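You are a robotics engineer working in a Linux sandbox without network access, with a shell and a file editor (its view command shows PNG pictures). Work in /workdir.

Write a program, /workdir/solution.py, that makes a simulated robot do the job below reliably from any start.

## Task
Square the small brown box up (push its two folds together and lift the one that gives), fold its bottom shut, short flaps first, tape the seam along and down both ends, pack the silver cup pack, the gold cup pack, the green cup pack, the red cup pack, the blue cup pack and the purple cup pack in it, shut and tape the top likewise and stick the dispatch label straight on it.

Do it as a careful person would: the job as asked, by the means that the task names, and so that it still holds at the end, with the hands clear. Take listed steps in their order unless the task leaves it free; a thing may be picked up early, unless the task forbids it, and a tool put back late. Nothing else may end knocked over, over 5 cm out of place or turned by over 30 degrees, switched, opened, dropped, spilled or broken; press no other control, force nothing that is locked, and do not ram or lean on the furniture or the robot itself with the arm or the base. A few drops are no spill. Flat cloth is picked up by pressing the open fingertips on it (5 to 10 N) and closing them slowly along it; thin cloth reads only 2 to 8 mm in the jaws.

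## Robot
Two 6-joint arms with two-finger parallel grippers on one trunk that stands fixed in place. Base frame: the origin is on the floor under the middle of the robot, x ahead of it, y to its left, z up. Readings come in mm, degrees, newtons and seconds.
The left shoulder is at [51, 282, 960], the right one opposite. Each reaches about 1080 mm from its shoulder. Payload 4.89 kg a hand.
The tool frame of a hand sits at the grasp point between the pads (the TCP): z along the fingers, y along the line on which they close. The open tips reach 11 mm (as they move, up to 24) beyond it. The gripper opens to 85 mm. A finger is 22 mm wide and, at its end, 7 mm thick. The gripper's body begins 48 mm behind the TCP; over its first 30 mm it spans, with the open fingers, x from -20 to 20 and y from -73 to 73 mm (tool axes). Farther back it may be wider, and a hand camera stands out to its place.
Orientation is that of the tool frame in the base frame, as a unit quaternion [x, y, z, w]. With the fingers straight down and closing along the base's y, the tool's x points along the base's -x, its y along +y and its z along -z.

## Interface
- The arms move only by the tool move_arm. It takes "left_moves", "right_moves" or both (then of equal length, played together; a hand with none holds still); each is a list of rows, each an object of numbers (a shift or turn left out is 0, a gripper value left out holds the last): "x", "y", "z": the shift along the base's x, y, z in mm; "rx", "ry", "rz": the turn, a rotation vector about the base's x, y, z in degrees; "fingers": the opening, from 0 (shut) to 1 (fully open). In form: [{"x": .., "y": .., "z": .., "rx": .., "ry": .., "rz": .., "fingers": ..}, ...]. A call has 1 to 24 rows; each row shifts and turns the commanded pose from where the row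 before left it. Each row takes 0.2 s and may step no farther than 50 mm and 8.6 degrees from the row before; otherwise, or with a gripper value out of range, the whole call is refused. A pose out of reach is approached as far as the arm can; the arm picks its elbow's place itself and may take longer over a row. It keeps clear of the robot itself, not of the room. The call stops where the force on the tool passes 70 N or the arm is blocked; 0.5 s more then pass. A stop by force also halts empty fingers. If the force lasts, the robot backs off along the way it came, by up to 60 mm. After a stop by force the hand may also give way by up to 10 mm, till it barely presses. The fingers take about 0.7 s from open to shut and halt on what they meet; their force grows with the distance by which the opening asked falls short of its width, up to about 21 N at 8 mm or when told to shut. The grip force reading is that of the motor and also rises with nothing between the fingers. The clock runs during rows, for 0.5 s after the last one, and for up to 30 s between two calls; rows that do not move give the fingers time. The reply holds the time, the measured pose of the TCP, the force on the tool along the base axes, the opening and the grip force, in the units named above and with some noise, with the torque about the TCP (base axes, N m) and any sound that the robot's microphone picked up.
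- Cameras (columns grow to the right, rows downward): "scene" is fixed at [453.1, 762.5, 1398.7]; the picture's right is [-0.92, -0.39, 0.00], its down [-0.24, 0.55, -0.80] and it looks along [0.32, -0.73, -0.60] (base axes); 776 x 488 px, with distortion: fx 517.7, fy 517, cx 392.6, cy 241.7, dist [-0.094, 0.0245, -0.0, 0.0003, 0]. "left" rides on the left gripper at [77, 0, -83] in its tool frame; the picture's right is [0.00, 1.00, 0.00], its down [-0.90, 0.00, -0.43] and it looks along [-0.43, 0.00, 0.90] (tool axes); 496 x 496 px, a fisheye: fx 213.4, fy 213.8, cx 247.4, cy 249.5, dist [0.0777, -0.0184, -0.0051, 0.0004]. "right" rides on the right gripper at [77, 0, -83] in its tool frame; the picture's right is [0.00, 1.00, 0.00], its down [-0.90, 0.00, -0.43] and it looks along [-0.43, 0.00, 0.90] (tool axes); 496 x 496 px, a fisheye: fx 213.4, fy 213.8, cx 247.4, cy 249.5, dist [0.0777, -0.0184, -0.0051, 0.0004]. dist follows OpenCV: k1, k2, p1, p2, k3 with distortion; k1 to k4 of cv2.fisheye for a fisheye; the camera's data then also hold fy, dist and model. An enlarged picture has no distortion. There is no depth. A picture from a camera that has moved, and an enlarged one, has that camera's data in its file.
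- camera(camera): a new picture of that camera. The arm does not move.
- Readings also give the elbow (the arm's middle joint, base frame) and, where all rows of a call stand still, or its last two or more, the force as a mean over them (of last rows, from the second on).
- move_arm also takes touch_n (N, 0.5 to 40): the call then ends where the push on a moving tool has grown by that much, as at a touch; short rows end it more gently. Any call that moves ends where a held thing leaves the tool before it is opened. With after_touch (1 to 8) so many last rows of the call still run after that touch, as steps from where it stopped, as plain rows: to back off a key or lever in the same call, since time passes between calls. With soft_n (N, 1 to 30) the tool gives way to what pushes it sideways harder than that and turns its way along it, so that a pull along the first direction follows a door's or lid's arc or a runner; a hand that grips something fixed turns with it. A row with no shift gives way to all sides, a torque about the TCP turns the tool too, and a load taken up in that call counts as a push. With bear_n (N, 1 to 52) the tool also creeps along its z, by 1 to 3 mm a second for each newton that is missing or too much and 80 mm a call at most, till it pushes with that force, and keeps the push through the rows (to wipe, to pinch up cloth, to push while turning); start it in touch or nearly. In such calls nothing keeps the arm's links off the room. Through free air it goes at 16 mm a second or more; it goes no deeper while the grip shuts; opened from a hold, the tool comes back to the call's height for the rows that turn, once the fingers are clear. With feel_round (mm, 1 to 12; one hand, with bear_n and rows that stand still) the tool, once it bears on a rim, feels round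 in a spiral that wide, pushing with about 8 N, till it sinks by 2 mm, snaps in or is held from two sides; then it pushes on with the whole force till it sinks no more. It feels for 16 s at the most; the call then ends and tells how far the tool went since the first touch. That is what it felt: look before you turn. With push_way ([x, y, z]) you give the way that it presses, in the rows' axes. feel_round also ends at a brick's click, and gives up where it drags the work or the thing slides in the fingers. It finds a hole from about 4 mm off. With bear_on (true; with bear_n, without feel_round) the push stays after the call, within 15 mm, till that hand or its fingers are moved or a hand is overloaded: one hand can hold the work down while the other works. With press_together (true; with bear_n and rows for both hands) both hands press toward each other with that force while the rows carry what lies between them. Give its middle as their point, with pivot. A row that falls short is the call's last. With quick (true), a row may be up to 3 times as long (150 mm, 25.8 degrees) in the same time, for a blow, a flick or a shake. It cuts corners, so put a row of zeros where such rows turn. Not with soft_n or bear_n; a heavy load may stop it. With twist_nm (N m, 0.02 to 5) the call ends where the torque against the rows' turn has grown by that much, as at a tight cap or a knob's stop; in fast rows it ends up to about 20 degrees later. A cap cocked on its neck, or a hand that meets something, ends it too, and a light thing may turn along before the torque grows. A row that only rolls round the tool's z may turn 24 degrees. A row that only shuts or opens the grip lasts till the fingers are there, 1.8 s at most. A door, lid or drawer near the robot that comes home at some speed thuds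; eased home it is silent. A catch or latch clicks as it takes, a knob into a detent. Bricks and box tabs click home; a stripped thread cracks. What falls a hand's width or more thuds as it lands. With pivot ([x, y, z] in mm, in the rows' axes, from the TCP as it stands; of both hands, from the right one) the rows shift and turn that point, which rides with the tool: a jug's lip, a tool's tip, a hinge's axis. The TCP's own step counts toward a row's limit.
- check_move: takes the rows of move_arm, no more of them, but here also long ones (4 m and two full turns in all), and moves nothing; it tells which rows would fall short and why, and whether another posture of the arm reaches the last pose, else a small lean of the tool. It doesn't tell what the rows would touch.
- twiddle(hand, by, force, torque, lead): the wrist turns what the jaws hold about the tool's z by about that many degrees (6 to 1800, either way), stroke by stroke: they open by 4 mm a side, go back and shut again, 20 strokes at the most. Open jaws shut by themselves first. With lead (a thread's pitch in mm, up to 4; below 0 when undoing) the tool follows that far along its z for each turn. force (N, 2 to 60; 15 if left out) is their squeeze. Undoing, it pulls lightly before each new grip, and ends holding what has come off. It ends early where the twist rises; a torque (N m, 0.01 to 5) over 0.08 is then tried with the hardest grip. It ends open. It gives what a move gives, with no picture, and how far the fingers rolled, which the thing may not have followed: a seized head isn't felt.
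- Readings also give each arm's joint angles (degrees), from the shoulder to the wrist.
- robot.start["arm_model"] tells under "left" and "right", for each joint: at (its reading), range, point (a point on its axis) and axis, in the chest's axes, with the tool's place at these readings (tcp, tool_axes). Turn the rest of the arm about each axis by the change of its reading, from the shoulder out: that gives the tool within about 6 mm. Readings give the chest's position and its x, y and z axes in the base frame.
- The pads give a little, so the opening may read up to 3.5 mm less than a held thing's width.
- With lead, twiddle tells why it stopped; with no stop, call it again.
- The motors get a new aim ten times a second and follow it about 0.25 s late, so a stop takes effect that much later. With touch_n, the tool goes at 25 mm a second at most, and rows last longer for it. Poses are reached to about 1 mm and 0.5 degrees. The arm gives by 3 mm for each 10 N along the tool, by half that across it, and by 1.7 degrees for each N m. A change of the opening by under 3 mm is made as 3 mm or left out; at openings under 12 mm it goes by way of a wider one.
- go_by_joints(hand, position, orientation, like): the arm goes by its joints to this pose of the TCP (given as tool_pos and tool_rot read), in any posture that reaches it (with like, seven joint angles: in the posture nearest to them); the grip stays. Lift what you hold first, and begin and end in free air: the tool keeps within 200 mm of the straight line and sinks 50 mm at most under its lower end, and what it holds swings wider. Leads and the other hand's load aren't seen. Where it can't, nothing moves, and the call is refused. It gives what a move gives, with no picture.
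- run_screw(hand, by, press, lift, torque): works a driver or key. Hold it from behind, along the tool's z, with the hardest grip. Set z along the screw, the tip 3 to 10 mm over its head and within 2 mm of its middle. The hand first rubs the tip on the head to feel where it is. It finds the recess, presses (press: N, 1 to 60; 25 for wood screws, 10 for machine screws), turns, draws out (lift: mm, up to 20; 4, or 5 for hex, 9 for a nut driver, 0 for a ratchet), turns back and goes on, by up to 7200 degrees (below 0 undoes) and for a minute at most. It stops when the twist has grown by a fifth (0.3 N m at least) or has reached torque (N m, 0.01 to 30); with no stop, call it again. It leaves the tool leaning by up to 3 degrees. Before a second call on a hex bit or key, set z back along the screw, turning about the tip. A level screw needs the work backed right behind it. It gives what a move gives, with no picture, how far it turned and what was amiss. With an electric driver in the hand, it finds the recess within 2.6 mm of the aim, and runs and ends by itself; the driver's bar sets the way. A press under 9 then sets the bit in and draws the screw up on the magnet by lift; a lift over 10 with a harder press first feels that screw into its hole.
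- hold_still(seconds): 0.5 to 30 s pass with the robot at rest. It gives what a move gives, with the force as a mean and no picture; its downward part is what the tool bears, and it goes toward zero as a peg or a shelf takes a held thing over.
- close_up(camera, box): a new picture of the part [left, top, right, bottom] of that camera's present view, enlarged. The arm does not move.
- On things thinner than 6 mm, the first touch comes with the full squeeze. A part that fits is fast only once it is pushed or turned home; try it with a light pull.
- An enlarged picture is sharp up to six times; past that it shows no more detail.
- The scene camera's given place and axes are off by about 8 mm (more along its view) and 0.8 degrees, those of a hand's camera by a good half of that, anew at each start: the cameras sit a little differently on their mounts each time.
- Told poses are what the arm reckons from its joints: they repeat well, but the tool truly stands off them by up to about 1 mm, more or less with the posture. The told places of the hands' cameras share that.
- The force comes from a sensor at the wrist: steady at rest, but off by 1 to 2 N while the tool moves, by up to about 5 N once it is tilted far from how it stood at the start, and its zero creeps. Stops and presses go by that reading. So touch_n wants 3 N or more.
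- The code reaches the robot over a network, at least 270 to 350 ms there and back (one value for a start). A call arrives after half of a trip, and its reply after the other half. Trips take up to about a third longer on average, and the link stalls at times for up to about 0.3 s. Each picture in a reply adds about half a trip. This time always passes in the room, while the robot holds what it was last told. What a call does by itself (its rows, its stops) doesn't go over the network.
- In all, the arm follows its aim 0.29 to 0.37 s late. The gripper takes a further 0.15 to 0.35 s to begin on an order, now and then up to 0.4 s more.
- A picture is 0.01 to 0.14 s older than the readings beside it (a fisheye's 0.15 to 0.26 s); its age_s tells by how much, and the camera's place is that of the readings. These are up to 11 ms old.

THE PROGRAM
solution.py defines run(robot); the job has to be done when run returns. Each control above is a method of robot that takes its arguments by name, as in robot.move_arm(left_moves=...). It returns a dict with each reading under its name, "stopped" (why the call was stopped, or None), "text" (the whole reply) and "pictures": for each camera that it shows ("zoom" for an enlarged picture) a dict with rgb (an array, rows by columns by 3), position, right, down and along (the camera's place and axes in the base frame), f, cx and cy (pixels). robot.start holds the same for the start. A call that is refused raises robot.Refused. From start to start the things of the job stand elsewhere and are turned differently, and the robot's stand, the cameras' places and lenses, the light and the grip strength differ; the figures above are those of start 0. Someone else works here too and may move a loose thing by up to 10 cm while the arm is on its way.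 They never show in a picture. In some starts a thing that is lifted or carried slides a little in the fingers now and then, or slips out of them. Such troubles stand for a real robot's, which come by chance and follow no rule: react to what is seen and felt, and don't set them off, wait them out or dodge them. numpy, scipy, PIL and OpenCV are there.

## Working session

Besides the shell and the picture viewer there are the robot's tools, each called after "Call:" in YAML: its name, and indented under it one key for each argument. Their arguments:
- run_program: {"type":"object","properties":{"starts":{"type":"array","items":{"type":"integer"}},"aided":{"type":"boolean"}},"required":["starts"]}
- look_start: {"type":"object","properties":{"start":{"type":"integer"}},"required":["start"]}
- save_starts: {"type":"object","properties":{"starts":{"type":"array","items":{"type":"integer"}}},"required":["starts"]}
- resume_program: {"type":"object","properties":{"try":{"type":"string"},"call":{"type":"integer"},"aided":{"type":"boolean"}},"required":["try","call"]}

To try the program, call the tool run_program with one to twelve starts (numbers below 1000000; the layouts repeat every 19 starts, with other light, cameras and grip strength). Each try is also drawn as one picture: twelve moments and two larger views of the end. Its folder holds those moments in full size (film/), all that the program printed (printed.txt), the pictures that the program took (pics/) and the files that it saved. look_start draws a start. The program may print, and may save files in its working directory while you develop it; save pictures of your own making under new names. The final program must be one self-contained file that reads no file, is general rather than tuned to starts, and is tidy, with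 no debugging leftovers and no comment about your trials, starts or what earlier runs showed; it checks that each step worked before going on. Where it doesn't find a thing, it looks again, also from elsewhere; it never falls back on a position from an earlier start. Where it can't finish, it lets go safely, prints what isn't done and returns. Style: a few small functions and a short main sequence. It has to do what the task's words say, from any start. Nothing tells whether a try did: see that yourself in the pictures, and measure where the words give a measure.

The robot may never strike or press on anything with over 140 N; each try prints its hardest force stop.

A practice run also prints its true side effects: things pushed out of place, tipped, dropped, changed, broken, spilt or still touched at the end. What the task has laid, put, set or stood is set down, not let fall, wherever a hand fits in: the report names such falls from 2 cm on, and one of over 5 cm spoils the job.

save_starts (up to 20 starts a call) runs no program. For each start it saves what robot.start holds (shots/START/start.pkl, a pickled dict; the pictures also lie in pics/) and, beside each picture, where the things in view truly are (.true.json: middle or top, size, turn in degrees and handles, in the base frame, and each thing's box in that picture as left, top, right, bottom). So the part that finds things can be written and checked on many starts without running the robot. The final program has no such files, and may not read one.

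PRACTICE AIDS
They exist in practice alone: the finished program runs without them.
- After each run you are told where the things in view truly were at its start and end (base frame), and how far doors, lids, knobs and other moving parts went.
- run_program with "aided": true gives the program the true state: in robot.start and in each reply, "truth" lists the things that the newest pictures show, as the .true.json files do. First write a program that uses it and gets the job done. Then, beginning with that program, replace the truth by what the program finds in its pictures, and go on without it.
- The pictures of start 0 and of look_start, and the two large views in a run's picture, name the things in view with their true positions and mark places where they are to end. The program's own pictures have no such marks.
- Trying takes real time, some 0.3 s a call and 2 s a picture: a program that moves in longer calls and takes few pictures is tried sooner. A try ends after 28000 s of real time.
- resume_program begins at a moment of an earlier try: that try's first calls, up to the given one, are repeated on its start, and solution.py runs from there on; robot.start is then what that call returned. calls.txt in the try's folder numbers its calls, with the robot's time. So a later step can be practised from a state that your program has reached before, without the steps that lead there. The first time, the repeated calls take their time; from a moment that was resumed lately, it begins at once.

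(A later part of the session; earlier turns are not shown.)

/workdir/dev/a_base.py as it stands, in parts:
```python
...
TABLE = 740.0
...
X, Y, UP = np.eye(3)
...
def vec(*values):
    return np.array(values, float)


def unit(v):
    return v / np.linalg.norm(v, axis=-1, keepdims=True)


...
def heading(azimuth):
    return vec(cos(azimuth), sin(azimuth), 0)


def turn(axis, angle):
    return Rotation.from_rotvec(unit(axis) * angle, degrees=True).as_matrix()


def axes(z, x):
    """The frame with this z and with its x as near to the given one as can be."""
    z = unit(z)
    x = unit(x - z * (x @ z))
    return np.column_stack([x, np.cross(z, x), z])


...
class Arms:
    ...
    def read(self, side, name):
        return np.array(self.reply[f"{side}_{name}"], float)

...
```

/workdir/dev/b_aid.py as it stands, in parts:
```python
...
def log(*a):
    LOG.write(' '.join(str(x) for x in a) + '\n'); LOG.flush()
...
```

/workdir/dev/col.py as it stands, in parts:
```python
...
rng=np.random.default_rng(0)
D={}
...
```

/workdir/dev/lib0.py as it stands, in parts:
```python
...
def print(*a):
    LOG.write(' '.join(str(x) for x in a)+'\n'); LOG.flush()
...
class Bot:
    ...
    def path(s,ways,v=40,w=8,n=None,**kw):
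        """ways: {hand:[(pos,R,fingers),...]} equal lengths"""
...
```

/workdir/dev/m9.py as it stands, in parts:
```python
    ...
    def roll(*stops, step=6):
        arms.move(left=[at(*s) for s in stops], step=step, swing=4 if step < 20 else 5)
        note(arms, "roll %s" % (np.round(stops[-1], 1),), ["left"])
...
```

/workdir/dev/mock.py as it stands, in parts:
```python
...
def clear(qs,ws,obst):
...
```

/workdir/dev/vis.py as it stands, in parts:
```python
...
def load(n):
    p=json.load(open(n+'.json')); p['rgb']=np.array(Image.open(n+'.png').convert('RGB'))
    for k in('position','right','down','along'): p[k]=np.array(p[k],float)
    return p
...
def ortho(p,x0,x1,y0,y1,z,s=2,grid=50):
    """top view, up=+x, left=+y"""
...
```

View /tmp/m.png

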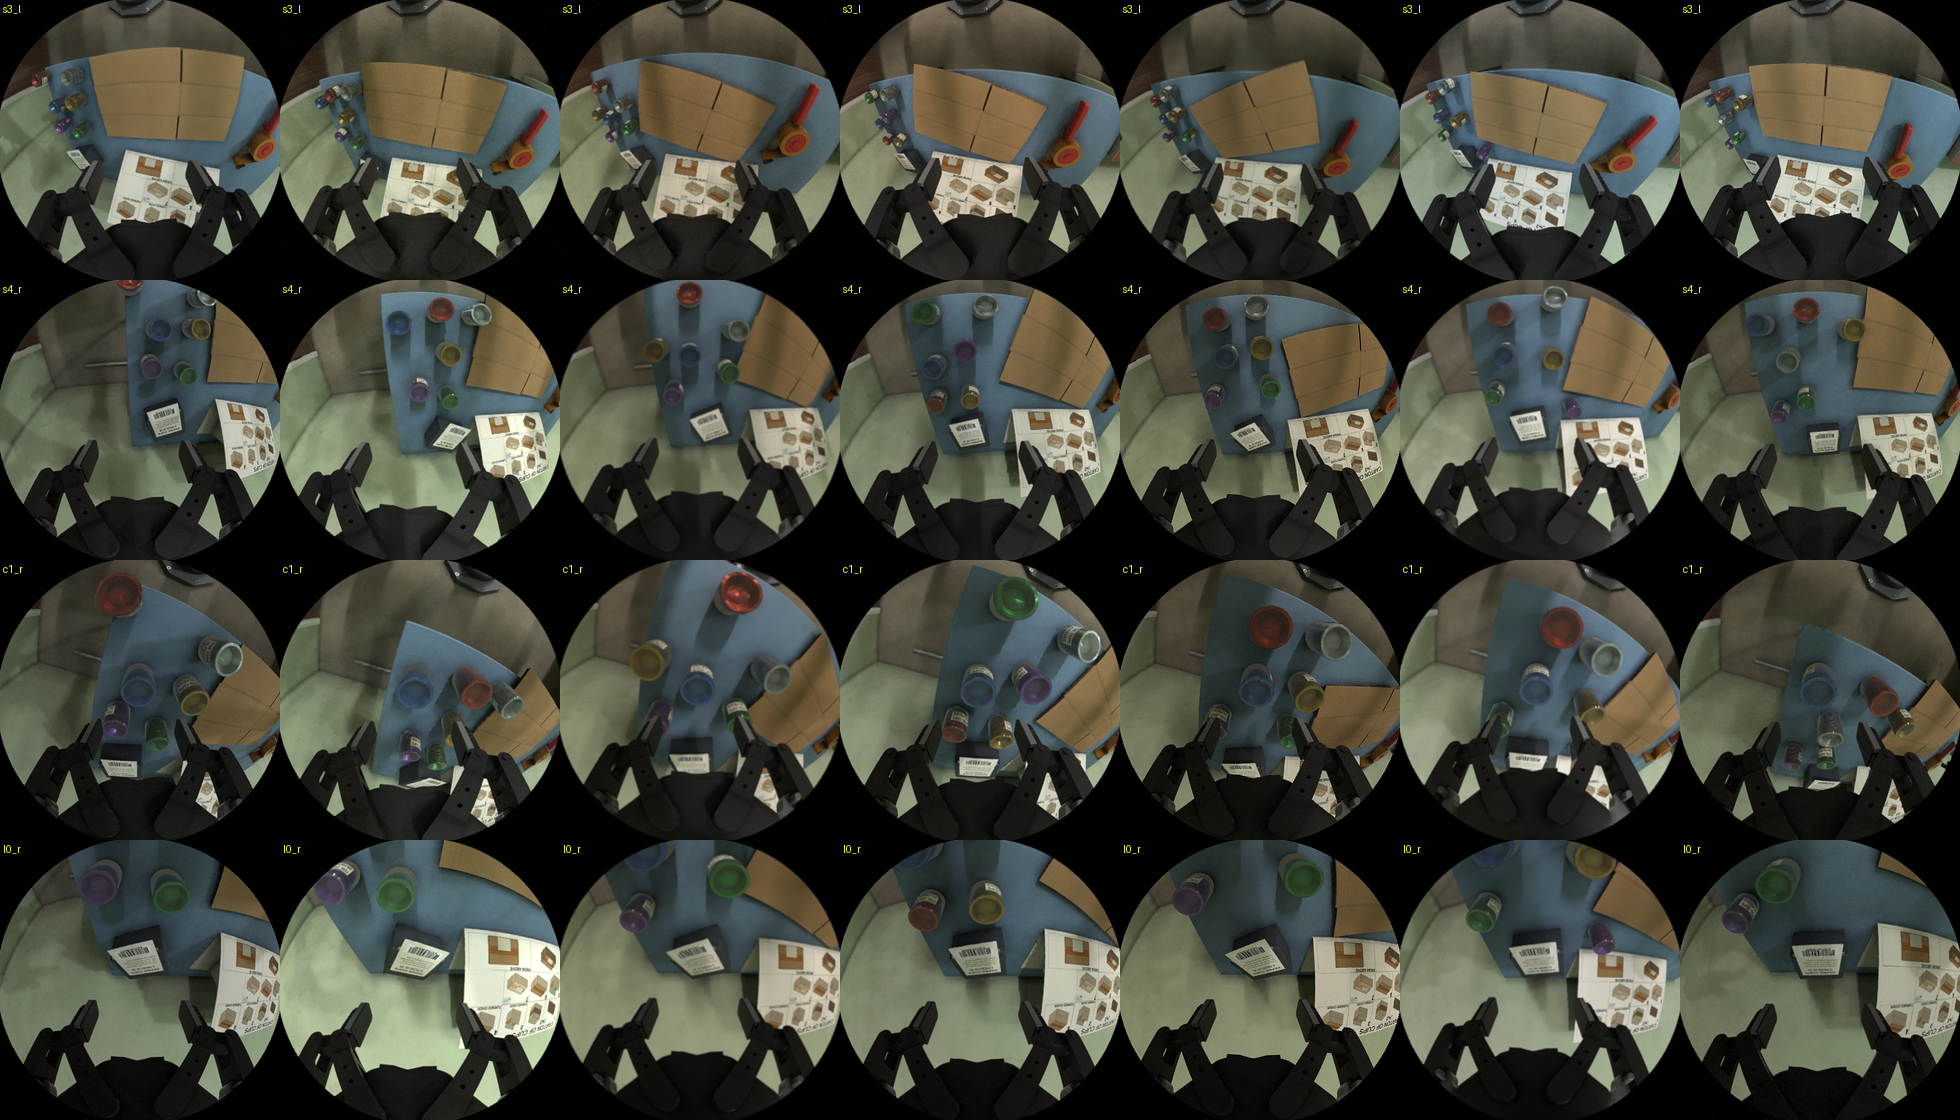

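```bash
cd /workdir/dev; sed -i '/^import matplotlib/d; /^fig,ax/,$d' col.py; cat >> col.py <<'EOF'
col=dict(box=(210,180,140),handle=(255,0,255),roll=(255,140,0),table=(0,220,220),silver=(128,128,128),gold=(220,200,0),green=(0,160,0),red=(255,0,0),blue=(0,0,255),purple=(128,0,160),floor=(0,0,0),wall=(120,255,120),grip=(0,0,90))
im=np.full((800,1500,3),255,np.uint8)
for t in np.arange(-1.2,1.7,.2):
    cv2.line(im,(int(400+300*t),0),(int(400+300*t),800),(220,220,220)); cv2.putText(im,'%.1f'%t,(int(400+300*t),790),0,.4,0)
    cv2.line(im,(0,int(300-300*t)),(900,int(300-300*t)),(220,220,220)); cv2.putText(im,'%.1f'%t,(0,int(300-300*t)),0,.4,0)
for k,v in D.items():
    v=np.log(np.concatenate(v)+8); a=v[:,0]-v[:,1]; b=v[:,2]-v[:,1]
    for i in rng.permutation(len(a))[:900]:
        cv2.circle(im,(int(400+300*a[i]),int(300-300*b[i])),1,col[k],-1); cv2.circle(im,(int(1150+200*(a[i]-b[i])),int(800-300*(v[i].mean()-3))),1,col[k],-1)
    print(k,len(a),np.percentile(a,[5,50,95]).round(2),np.percentile(b,[5,50,95]).round(2),np.percentile(v.mean(1),[5,50,95]).round(2))
Image.fromarray(im).save('/tmp/m.png')
EOF
./py col.py
```

```text
box 4551 [0.14 0.17 0.23] [-0.43 -0.38 -0.33] [4.36 4.63 4.85]
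handle 960 [0.49 0.91 1.03] [-0.29 -0.22 -0.06] [4.   4.28 4.44]
roll 951 [-0.04  0.33  0.44] [-0.81 -0.68 -0.1 ] [4.11 4.38 4.58]
table 7631 [-0.25 -0.21  0.01] [-0.22  0.07  0.12] [3.97 4.45 4.81]
floor 2000 [0.01 0.05 0.11] [-0.22 -0.19 -0.12] [4.15 4.48 4.64]
wall 1120 [-0.09 -0.06 -0.01] [-0.27 -0.23 -0.13] [3.93 4.84 4.99]
grip 2600 [-0.03  0.01  0.07] [-0.17 -0.08 -0.01] [2.8  3.61 3.82]
silver 900 [-0.21 -0.09 -0.03] [-0.19 -0.11  0.12] [4.08 4.42 4.77]
red 1128 [0.01 0.35 0.54] [-0.21 -0.16  0.03] [3.78 4.04 4.43]
blue 1020 [-0.27 -0.21 -0.14] [0.04 0.14 0.26] [3.84 4.09 4.43]
purple 480 [-0.1   0.09  0.16] [0.06 0.18 0.32] [3.93 4.14 4.49]
green 450 [-0.39 -0.32 -0.21] [-0.44 -0.37 -0.12] [3.83 4.05 4.38]
gold 600 [-0.04  0.07  0.14] [-0.53 -0.43 -0.16] [3.86 4.16 4.54]
```

View /tmp/m.png

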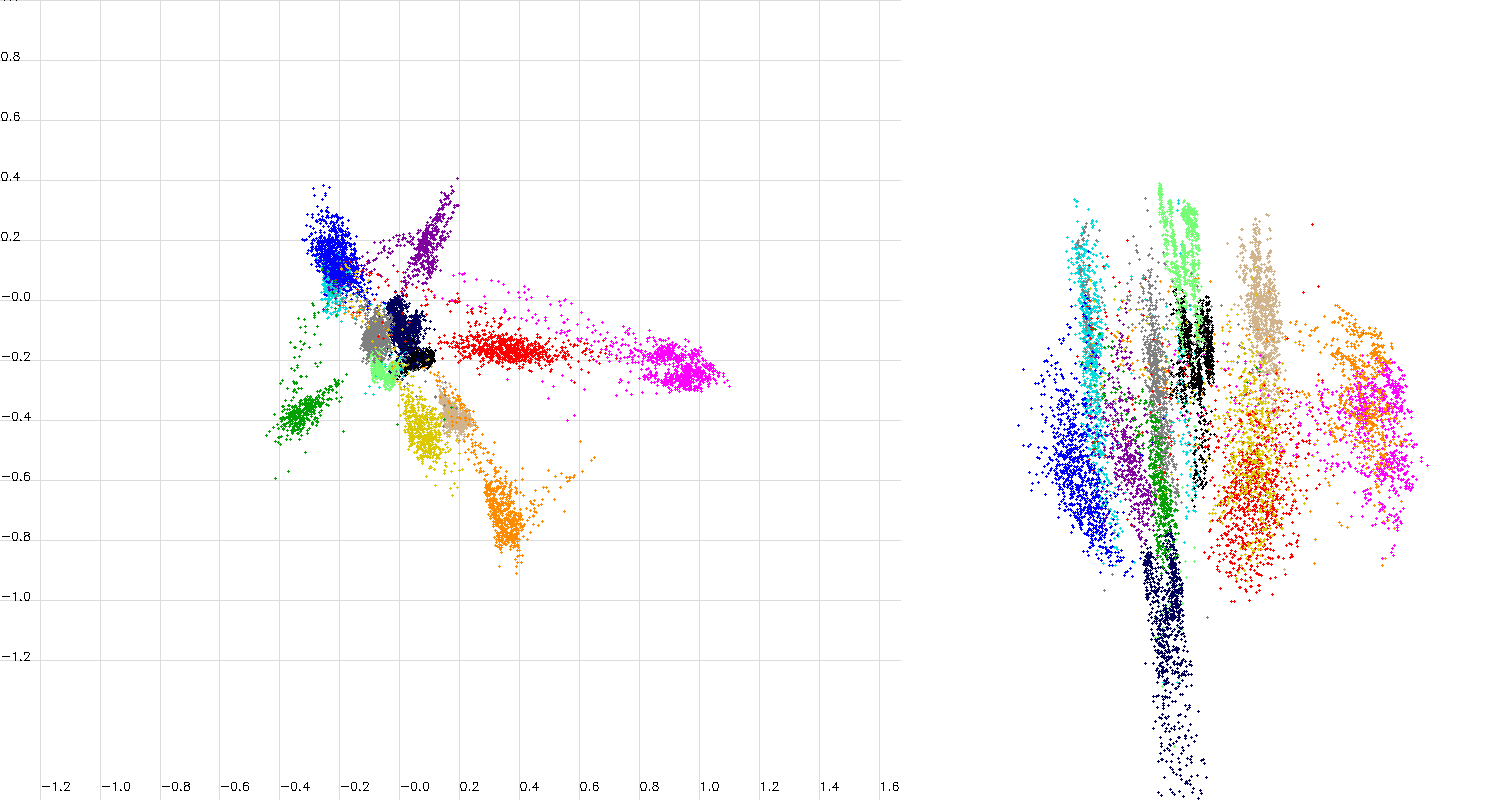

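```bash
cd /workdir/dev; cat > t1.py <<'EOF'
from vis import *
rows=[]
for s in (38,40,46,53):
    r=[]
    for n in ('s3_r','s4_r','s5_r'):
        p=load(f'/workdir/runs/036_start{s}/{n}')
        im=ortho(p,570,1020,-340,40,808,1,0).astype(np.float32)
        r.append(np.clip(im*1.6,0,255))
    v=np.log(cv2.GaussianBlur(im,(0,0),1.5)+8); b=v[...,2]-v[...,1]-0.15*(v.mean(2)-4.45)
    r.append(np.clip(128+(b-0.07)*800,0,255)[...,None].repeat(3,2))
    rows.append(np.hstack(r))
Image.fromarray(np.vstack(rows).astype(np.uint8)).save('/tmp/m.png')
EOF
./py t1.py
```

```text
(no output)
```

View /tmp/m.png

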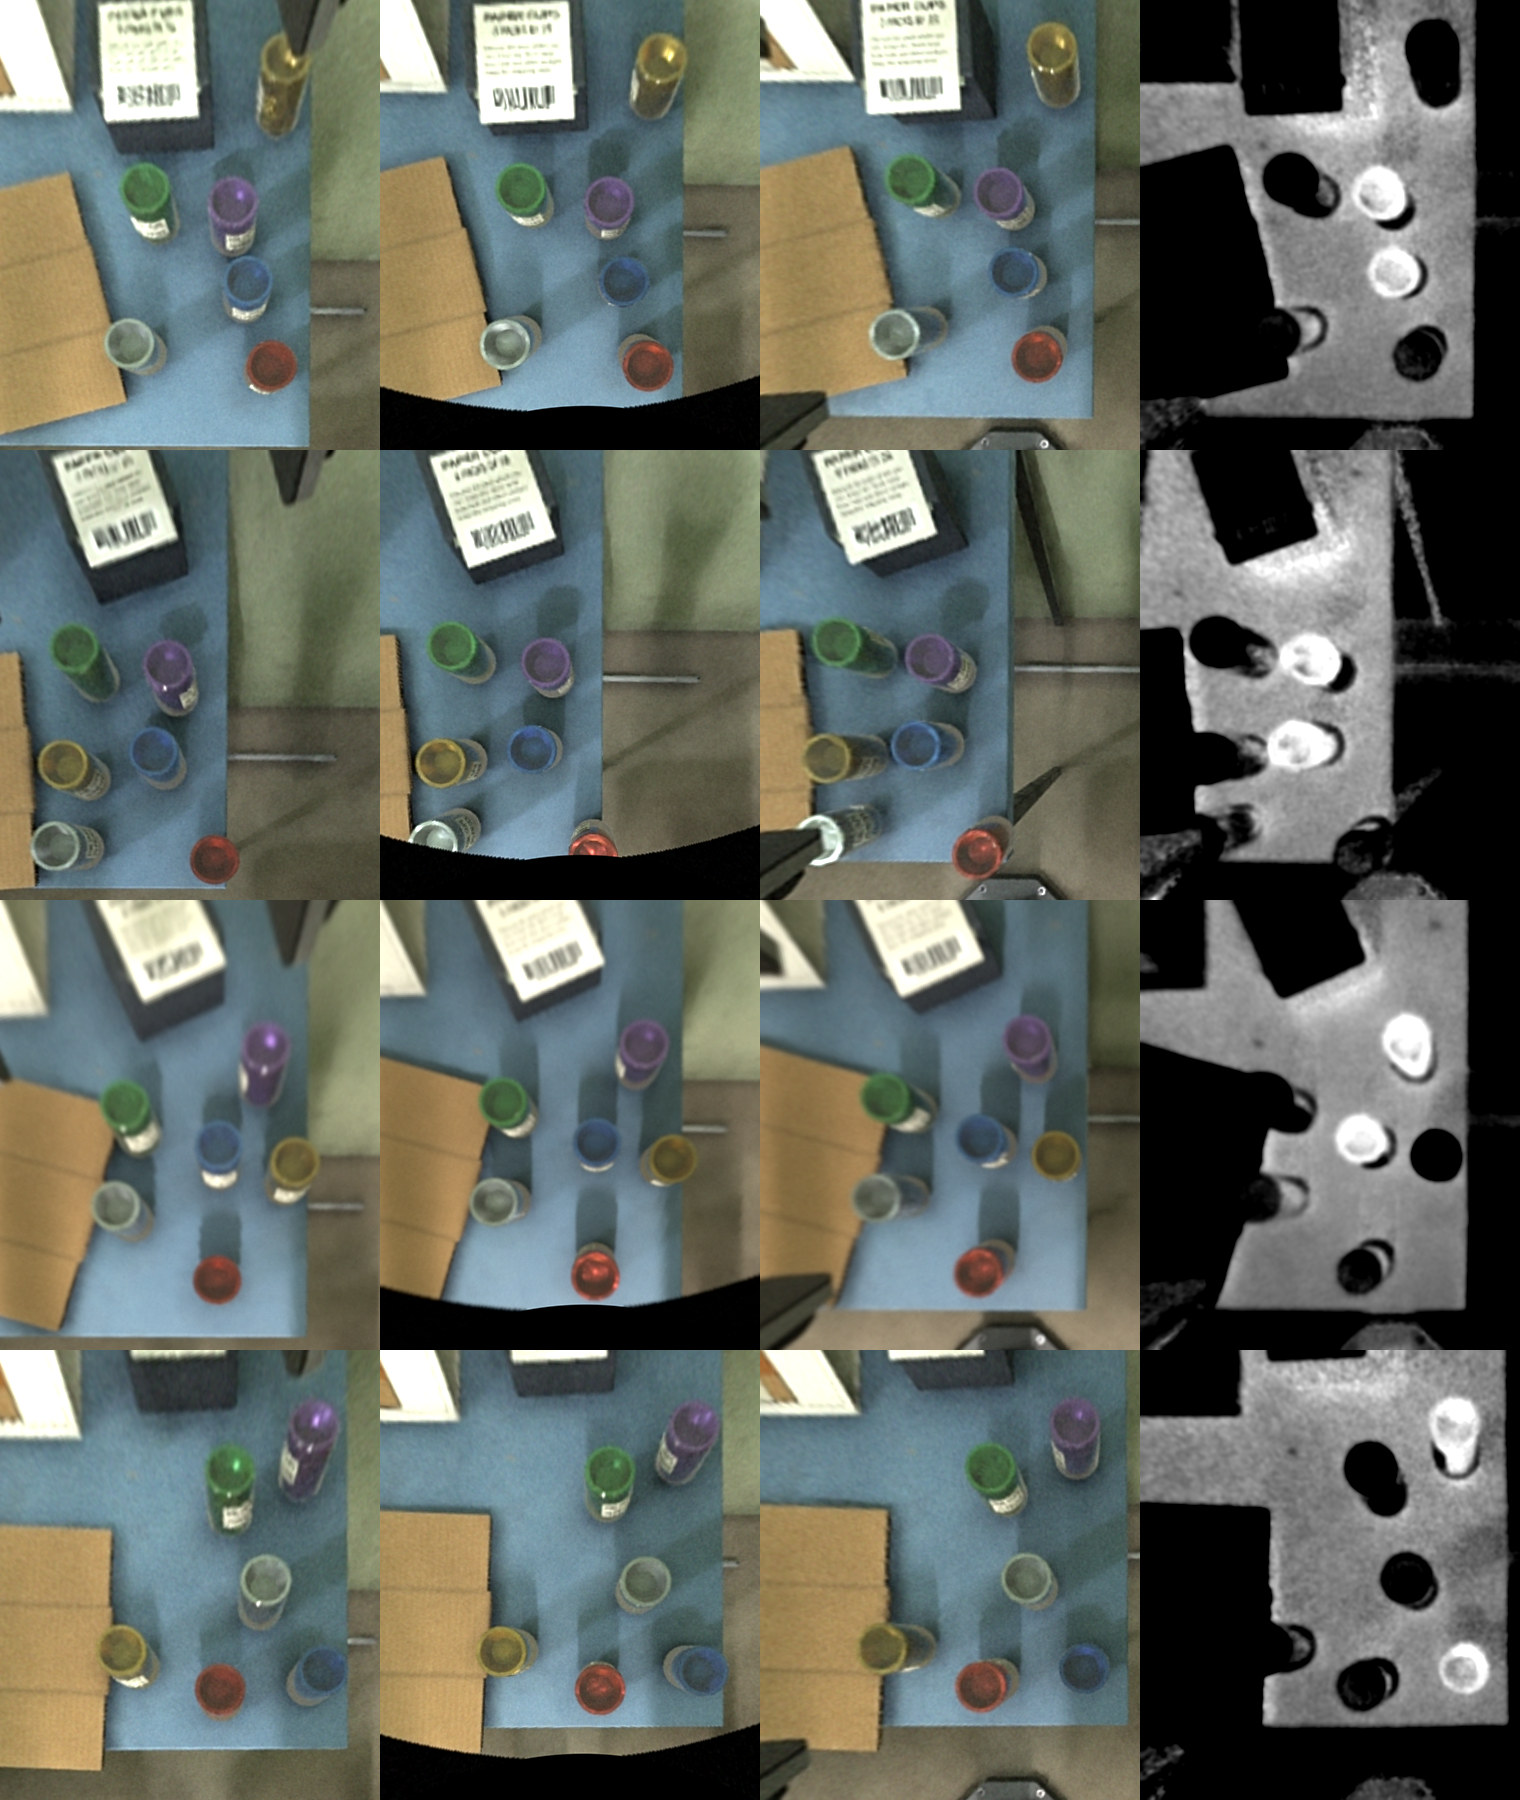

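```bash
cd /workdir/dev
cat > b_eyes.py <<'EOF'


# ---------------------------------------------------------------- seeing

CARD_TINT = vec(0.17, -0.38)


class View:
    """A hand camera's picture. Its tint is the logarithm of red and of blue over green."""

    def __init__(self, picture, side, mount, cast):
        self.picture, self.side, self.mount = picture, side, mount
        logs = np.log(cv2.GaussianBlur(np.asarray(picture["rgb"], np.float32), (0, 0), 0.7) + 8)
        self.light = logs.mean(2)
        self.tint = logs[..., ::2] - logs[..., 1:2] - cast.astype(np.float32)
        rows, columns = np.indices(self.light.shape)
        fingers = (rows > 265) & (cv2.erode(self.light, np.ones((7, 7))) < 3.9)
        self.clear = ((np.hypot(rows - picture["cy"], columns - picture["cx"]) < 240) & (rows < 370) & ~fingers)

    def channel(self, colour):
        """Above zero where the picture has that colour."""
        red, blue = self.tint[..., 0], self.tint[..., 1]
        if colour == "white":
            return (self.light - np.percentile(self.light[self.clear], 75)) / 2
        return {"brown": red - blue - 0.38, "red": red + blue / 2 - 0.35}[colour]

    def local(self, points, mount=None):
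        """From the base frame to the camera's, with the error of its mount (shift, turn) taken out."""
        mount = self.mount if mount is None else mount
        told = np.array([self.picture[k] for k in ("right", "down", "along")])
        return ((points - self.picture["position"]) @ told.T - mount[:3]) @ Rotation.from_rotvec(mount[3:], True).as_matrix()

    def pixels(self, local):
        p, off = self.picture, np.hypot(local[..., 0], local[..., 1]) + 1e-9
        angle = np.arctan2(off, local[..., 2])
        scale = angle * np.polyval([*p["dist"][::-1], 1], angle ** 2) / off
        return local[..., :2] * scale[..., None] * vec(p["f"], p["fy"]) + vec(p["cx"], p["cy"])

    def sample(self, image, pixels):
        """The image at these pixels; NaN where the camera does not see."""
        image = np.where(self.clear.reshape(*self.clear.shape, *[1] * (image.ndim - 2)), image, np.nan)
        return cv2.remap(image.astype(np.float32), pixels.astype(np.float32), None, cv2.INTER_LINEAR, borderValue=[np.nan] * 4)

    def outline(self, corners):
        """Points round the outline of a convex solid, as blends of its corners, with the outward ways in the picture."""
        flat = corners @ axes(corners.mean(0), X)
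        ring = cv2.convexHull((flat[:, :2] / flat[:, 2:]).astype(np.float32), returnPoints=False)[:, 0]
        ends, blends, onward = np.eye(len(corners)), [], []
        for a, b in zip(ring, np.roll(ring, -1)):
            count = max(1, int(np.linalg.norm(self.pixels(corners[a]) - self.pixels(corners[b])) / 4))
            blends += [ends[a] + (ends[b] - ends[a]) * (i + 0.5) / count for i in range(count)]
            onward += [unit(corners[b] - corners[a])] * count
        points = np.array(blends) @ corners
        along = unit(self.pixels(points + onward) - self.pixels(points))
        return np.array(blends), np.column_stack([along[:, 1], -along[:, 0]])

    def border(self, corners, colour, reach):
        """Where the colour ends within reach (pixels) of the outline, and how much of the outline is in view."""
        blends, outward = self.outline(corners)
        start, offsets = self.pixels(blends @ corners), np.arange(-reach - 3, reach + 3.1, 0.5)
        lines = self.sample(self.channel(colour), start[:, None] + offsets[:, None] * outward[:, None])
        inside = np.clip(0.5 + 8 * lines, 0, 1)
        fall = np.nan_to_num((lines[:, 4:-8] - lines[:, 8:-4]) * inside[:, :-12] * (1 - inside[:, 12:]))
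        fall = np.maximum(fall, 0) * (1 - 0.5 * (offsets[6:-6] / reach) ** 2)
        peak = np.maximum(fall - 0.7 * fall.max(1, keepdims=True), 1e-9)
        peak *= abs(offsets[6:-6] - offsets[6:-6][fall.argmax(1), None]) < 2
        offset, found = peak @ offsets[6:-6] / peak.sum(1), fall.max(1) > 0.04
        seen = np.isfinite(lines[:, len(offsets) // 2]).sum()
        return blends[found], (start + offset[:, None] * outward)[found], outward[found], seen


def fit(views, model, start, spread, colour, reaches=(30, 20, 12, 6, 3, 3)):
    """Varies the values till the solids of model(view, values) fill the colour's patch in all views.

    Gives the values and the share of the outline that lies on the patch's border."""
    start, spread, values = vec(*start), vec(*spread), vec(*start)
    for reach in reaches:
        borders = [[v.border(solid, colour, reach) for solid in model(v, values)] for v in views]

        def misses(trial):
            return np.concatenate([((v.pixels(blends @ solid) - pixels) * outward).sum(1)
                                   for v, found in zip(views, borders)
                                   for solid, (blends, pixels, outward, _) in zip(model(v, trial), found)])

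        def costs(trial):
            miss = misses(trial) / (reach / 4)
            return np.r_[np.sign(miss) * np.sqrt(np.log1p(miss ** 2)) / 2, (trial - start) / spread]

        values = least_squares(costs, values, x_scale=spread, max_nfev=15).x
    seen = sum(border[3] for found in borders for border in found)
    return values, (abs(misses(values)) < 2).sum() / max(seen, 30)


def block(us, ns, zs):
    return np.array([(u, n, z) for u in us for n in ns for z in zs], float)


def placed(solid, x, y, yaw, z=TABLE):
    return solid @ turn(UP, yaw).T + vec(x, y, z)
EOF
cat > tv.py <<'EOF'
import sys,json,time,numpy as np,cv2
from PIL import Image
import vis
exec(open('/workdir/dev/a_base.py').read()); exec(open('/workdir/dev/b_eyes.py').read())
np.set_printoptions(precision=1,suppress=True,linewidth=200)
S=(38,40,42,46,48,50,51,53)
def V(path,mount=None,cast=None):
    side='left' if path.endswith('_l') else 'right'
    return View(vis.load(path),side,np.zeros(6) if mount is None else mount[side],np.zeros(2) if cast is None else cast[side])
def truth(s): return json.load(open(f'/workdir/runs/036_start{s}/truth.json'))
def flat_true(T):
    b=T['small brown box']; yaw=b['yaw']+180; return np.r_[(np.array(b['centre'])-90*heading(yaw))[:2],yaw]
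def draw(v,solids,colour=None,reach=3,scale=2):
    im=cv2.resize(np.asarray(v.picture['rgb']),None,fx=scale,fy=scale,interpolation=cv2.INTER_CUBIC)
    for s in solids:
        B,o=v.outline(s)
        for p in v.pixels(B@s): cv2.circle(im,tuple(((p+.5)*scale-.5).round().astype(int).tolist()),1,(0,255,0),-1)
        if colour:
            for p in v.border(s,colour,reach)[1]: cv2.circle(im,tuple(((p+.5)*scale-.5).round().astype(int).tolist()),1,(255,0,255),-1)
    return im
def show(ims,cols,width):
    ims=[cv2.resize(i,(width,int(width*i.shape[0]/i.shape[1])),interpolation=cv2.INTER_AREA) for i in ims]
    while len(ims)%cols: ims.append(ims[0]*0)
    Image.fromarray(np.vstack([np.hstack(ims[i:i+cols]) for i in range(0,len(ims),cols)])).save('/tmp/m.png')
EOF
cat > t2.py <<'EOF'
from tv import *
for s in S:
    T=truth(s); t=flat_true(T); d=f'/workdir/runs/036_start{s}/'
    views=[V(d+n) for n in ('s0_r','s1_r','s2_r','s3_l','s4_l','s5_l')]
    def model(v,q):
        a,b,zl,zr=q[15:19]
        sol=np.array([(u,n,z) for u,zt in ((-a,zr),(a,zl)) for n in(-b,b) for z in (0,zt)])
        return [v.local(placed(sol,*q[:3]),q[3:9] if v.side=='left' else q[9:15])]
    t0=time.time()
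    q,sh=fit(views,model,[*(t+[15,-15,4]),*[0]*12,220,140.5,10,12],[100,100,30]+[4,4,4,.4,.4,.4]*2+[5,5,5,5],'brown')
    print(s,'err',q[:3]-t,'L',q[3:9].round(2),'R',q[9:15],q[15:],round(sh,2),round(time.time()-t0,1))
    if s==40: show([draw(v,model(v,q),'brown') for v in views],3,660)
EOF
./py t2.py
```

```text
38 err [-1.1 -1.  -0. ] L [-0.1 -5.4 -3.2 -0.1  0.3  0. ] R [ 0.9  0.4  4.1 -0.8 -0.  -0.4] [219.7 142.6   4.7  13. ] 0.99 1.0
40 err [ 0.9  2.8 -0.3] L [-4.1  2.5  1.4  0.2 -0.2 -0.1] R [ 0.9  1.   0.2 -0.4  0.  -0.2] [218.8 141.9   3.5  16.9] 0.95 1.1
42 err [ 0.6  1.4 -0. ] L [ 2.3  3.8 -3.3 -0.5  0.5 -0.1] R [ 5.3 -0.2  5.1 -0.1  0.2 -0.1] [218.4 142.3   3.7  14.3] 0.97 1.5
46 err [ 0.9  0.9 -0.4] L [ 4.7 -1.4  0.1 -0.4  0.3  0. ] R [ 1.5  1.6  0.2 -0.1  0.3 -0.4] [217.  140.9   0.9  13.2] 0.99 0.9
48 err [1. 2. 0.] L [-0.7  2.2  0.2 -0.4  0.1  0.1] R [ 2.7 -0.4  1.  -0.3  0.3 -0.2] [217.9 141.9   3.7  14.6] 1.0 1.1
50 err [ 0.6  1.7 -0. ] L [-3.5 -3.2 -2.9 -0.3 -0.2 -0.4] R [ 3.8 -1.4  0.3 -0.2  0.1  0.2] [216.9 141.1   4.7  12.8] 1.0 1.0
51 err [-0.1  0.3  0.4] L [ 2.7 -3.2  5.3 -0.4  0.3  0.1] R [ 4.4  0.  -5.2 -0.7  0.3 -0.4] [216.3 140.4   3.3  15.5] 0.99 1.3
53 err [1.2 2.1 0.5] L [-1.9  3.5 -2.1 -0.4  0.2 -0.3] R [ 2.4 -1.   4.7 -0.  -0.2  0. ] [219.1 142.8   4.7  14.9] 0.99 1.3
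```

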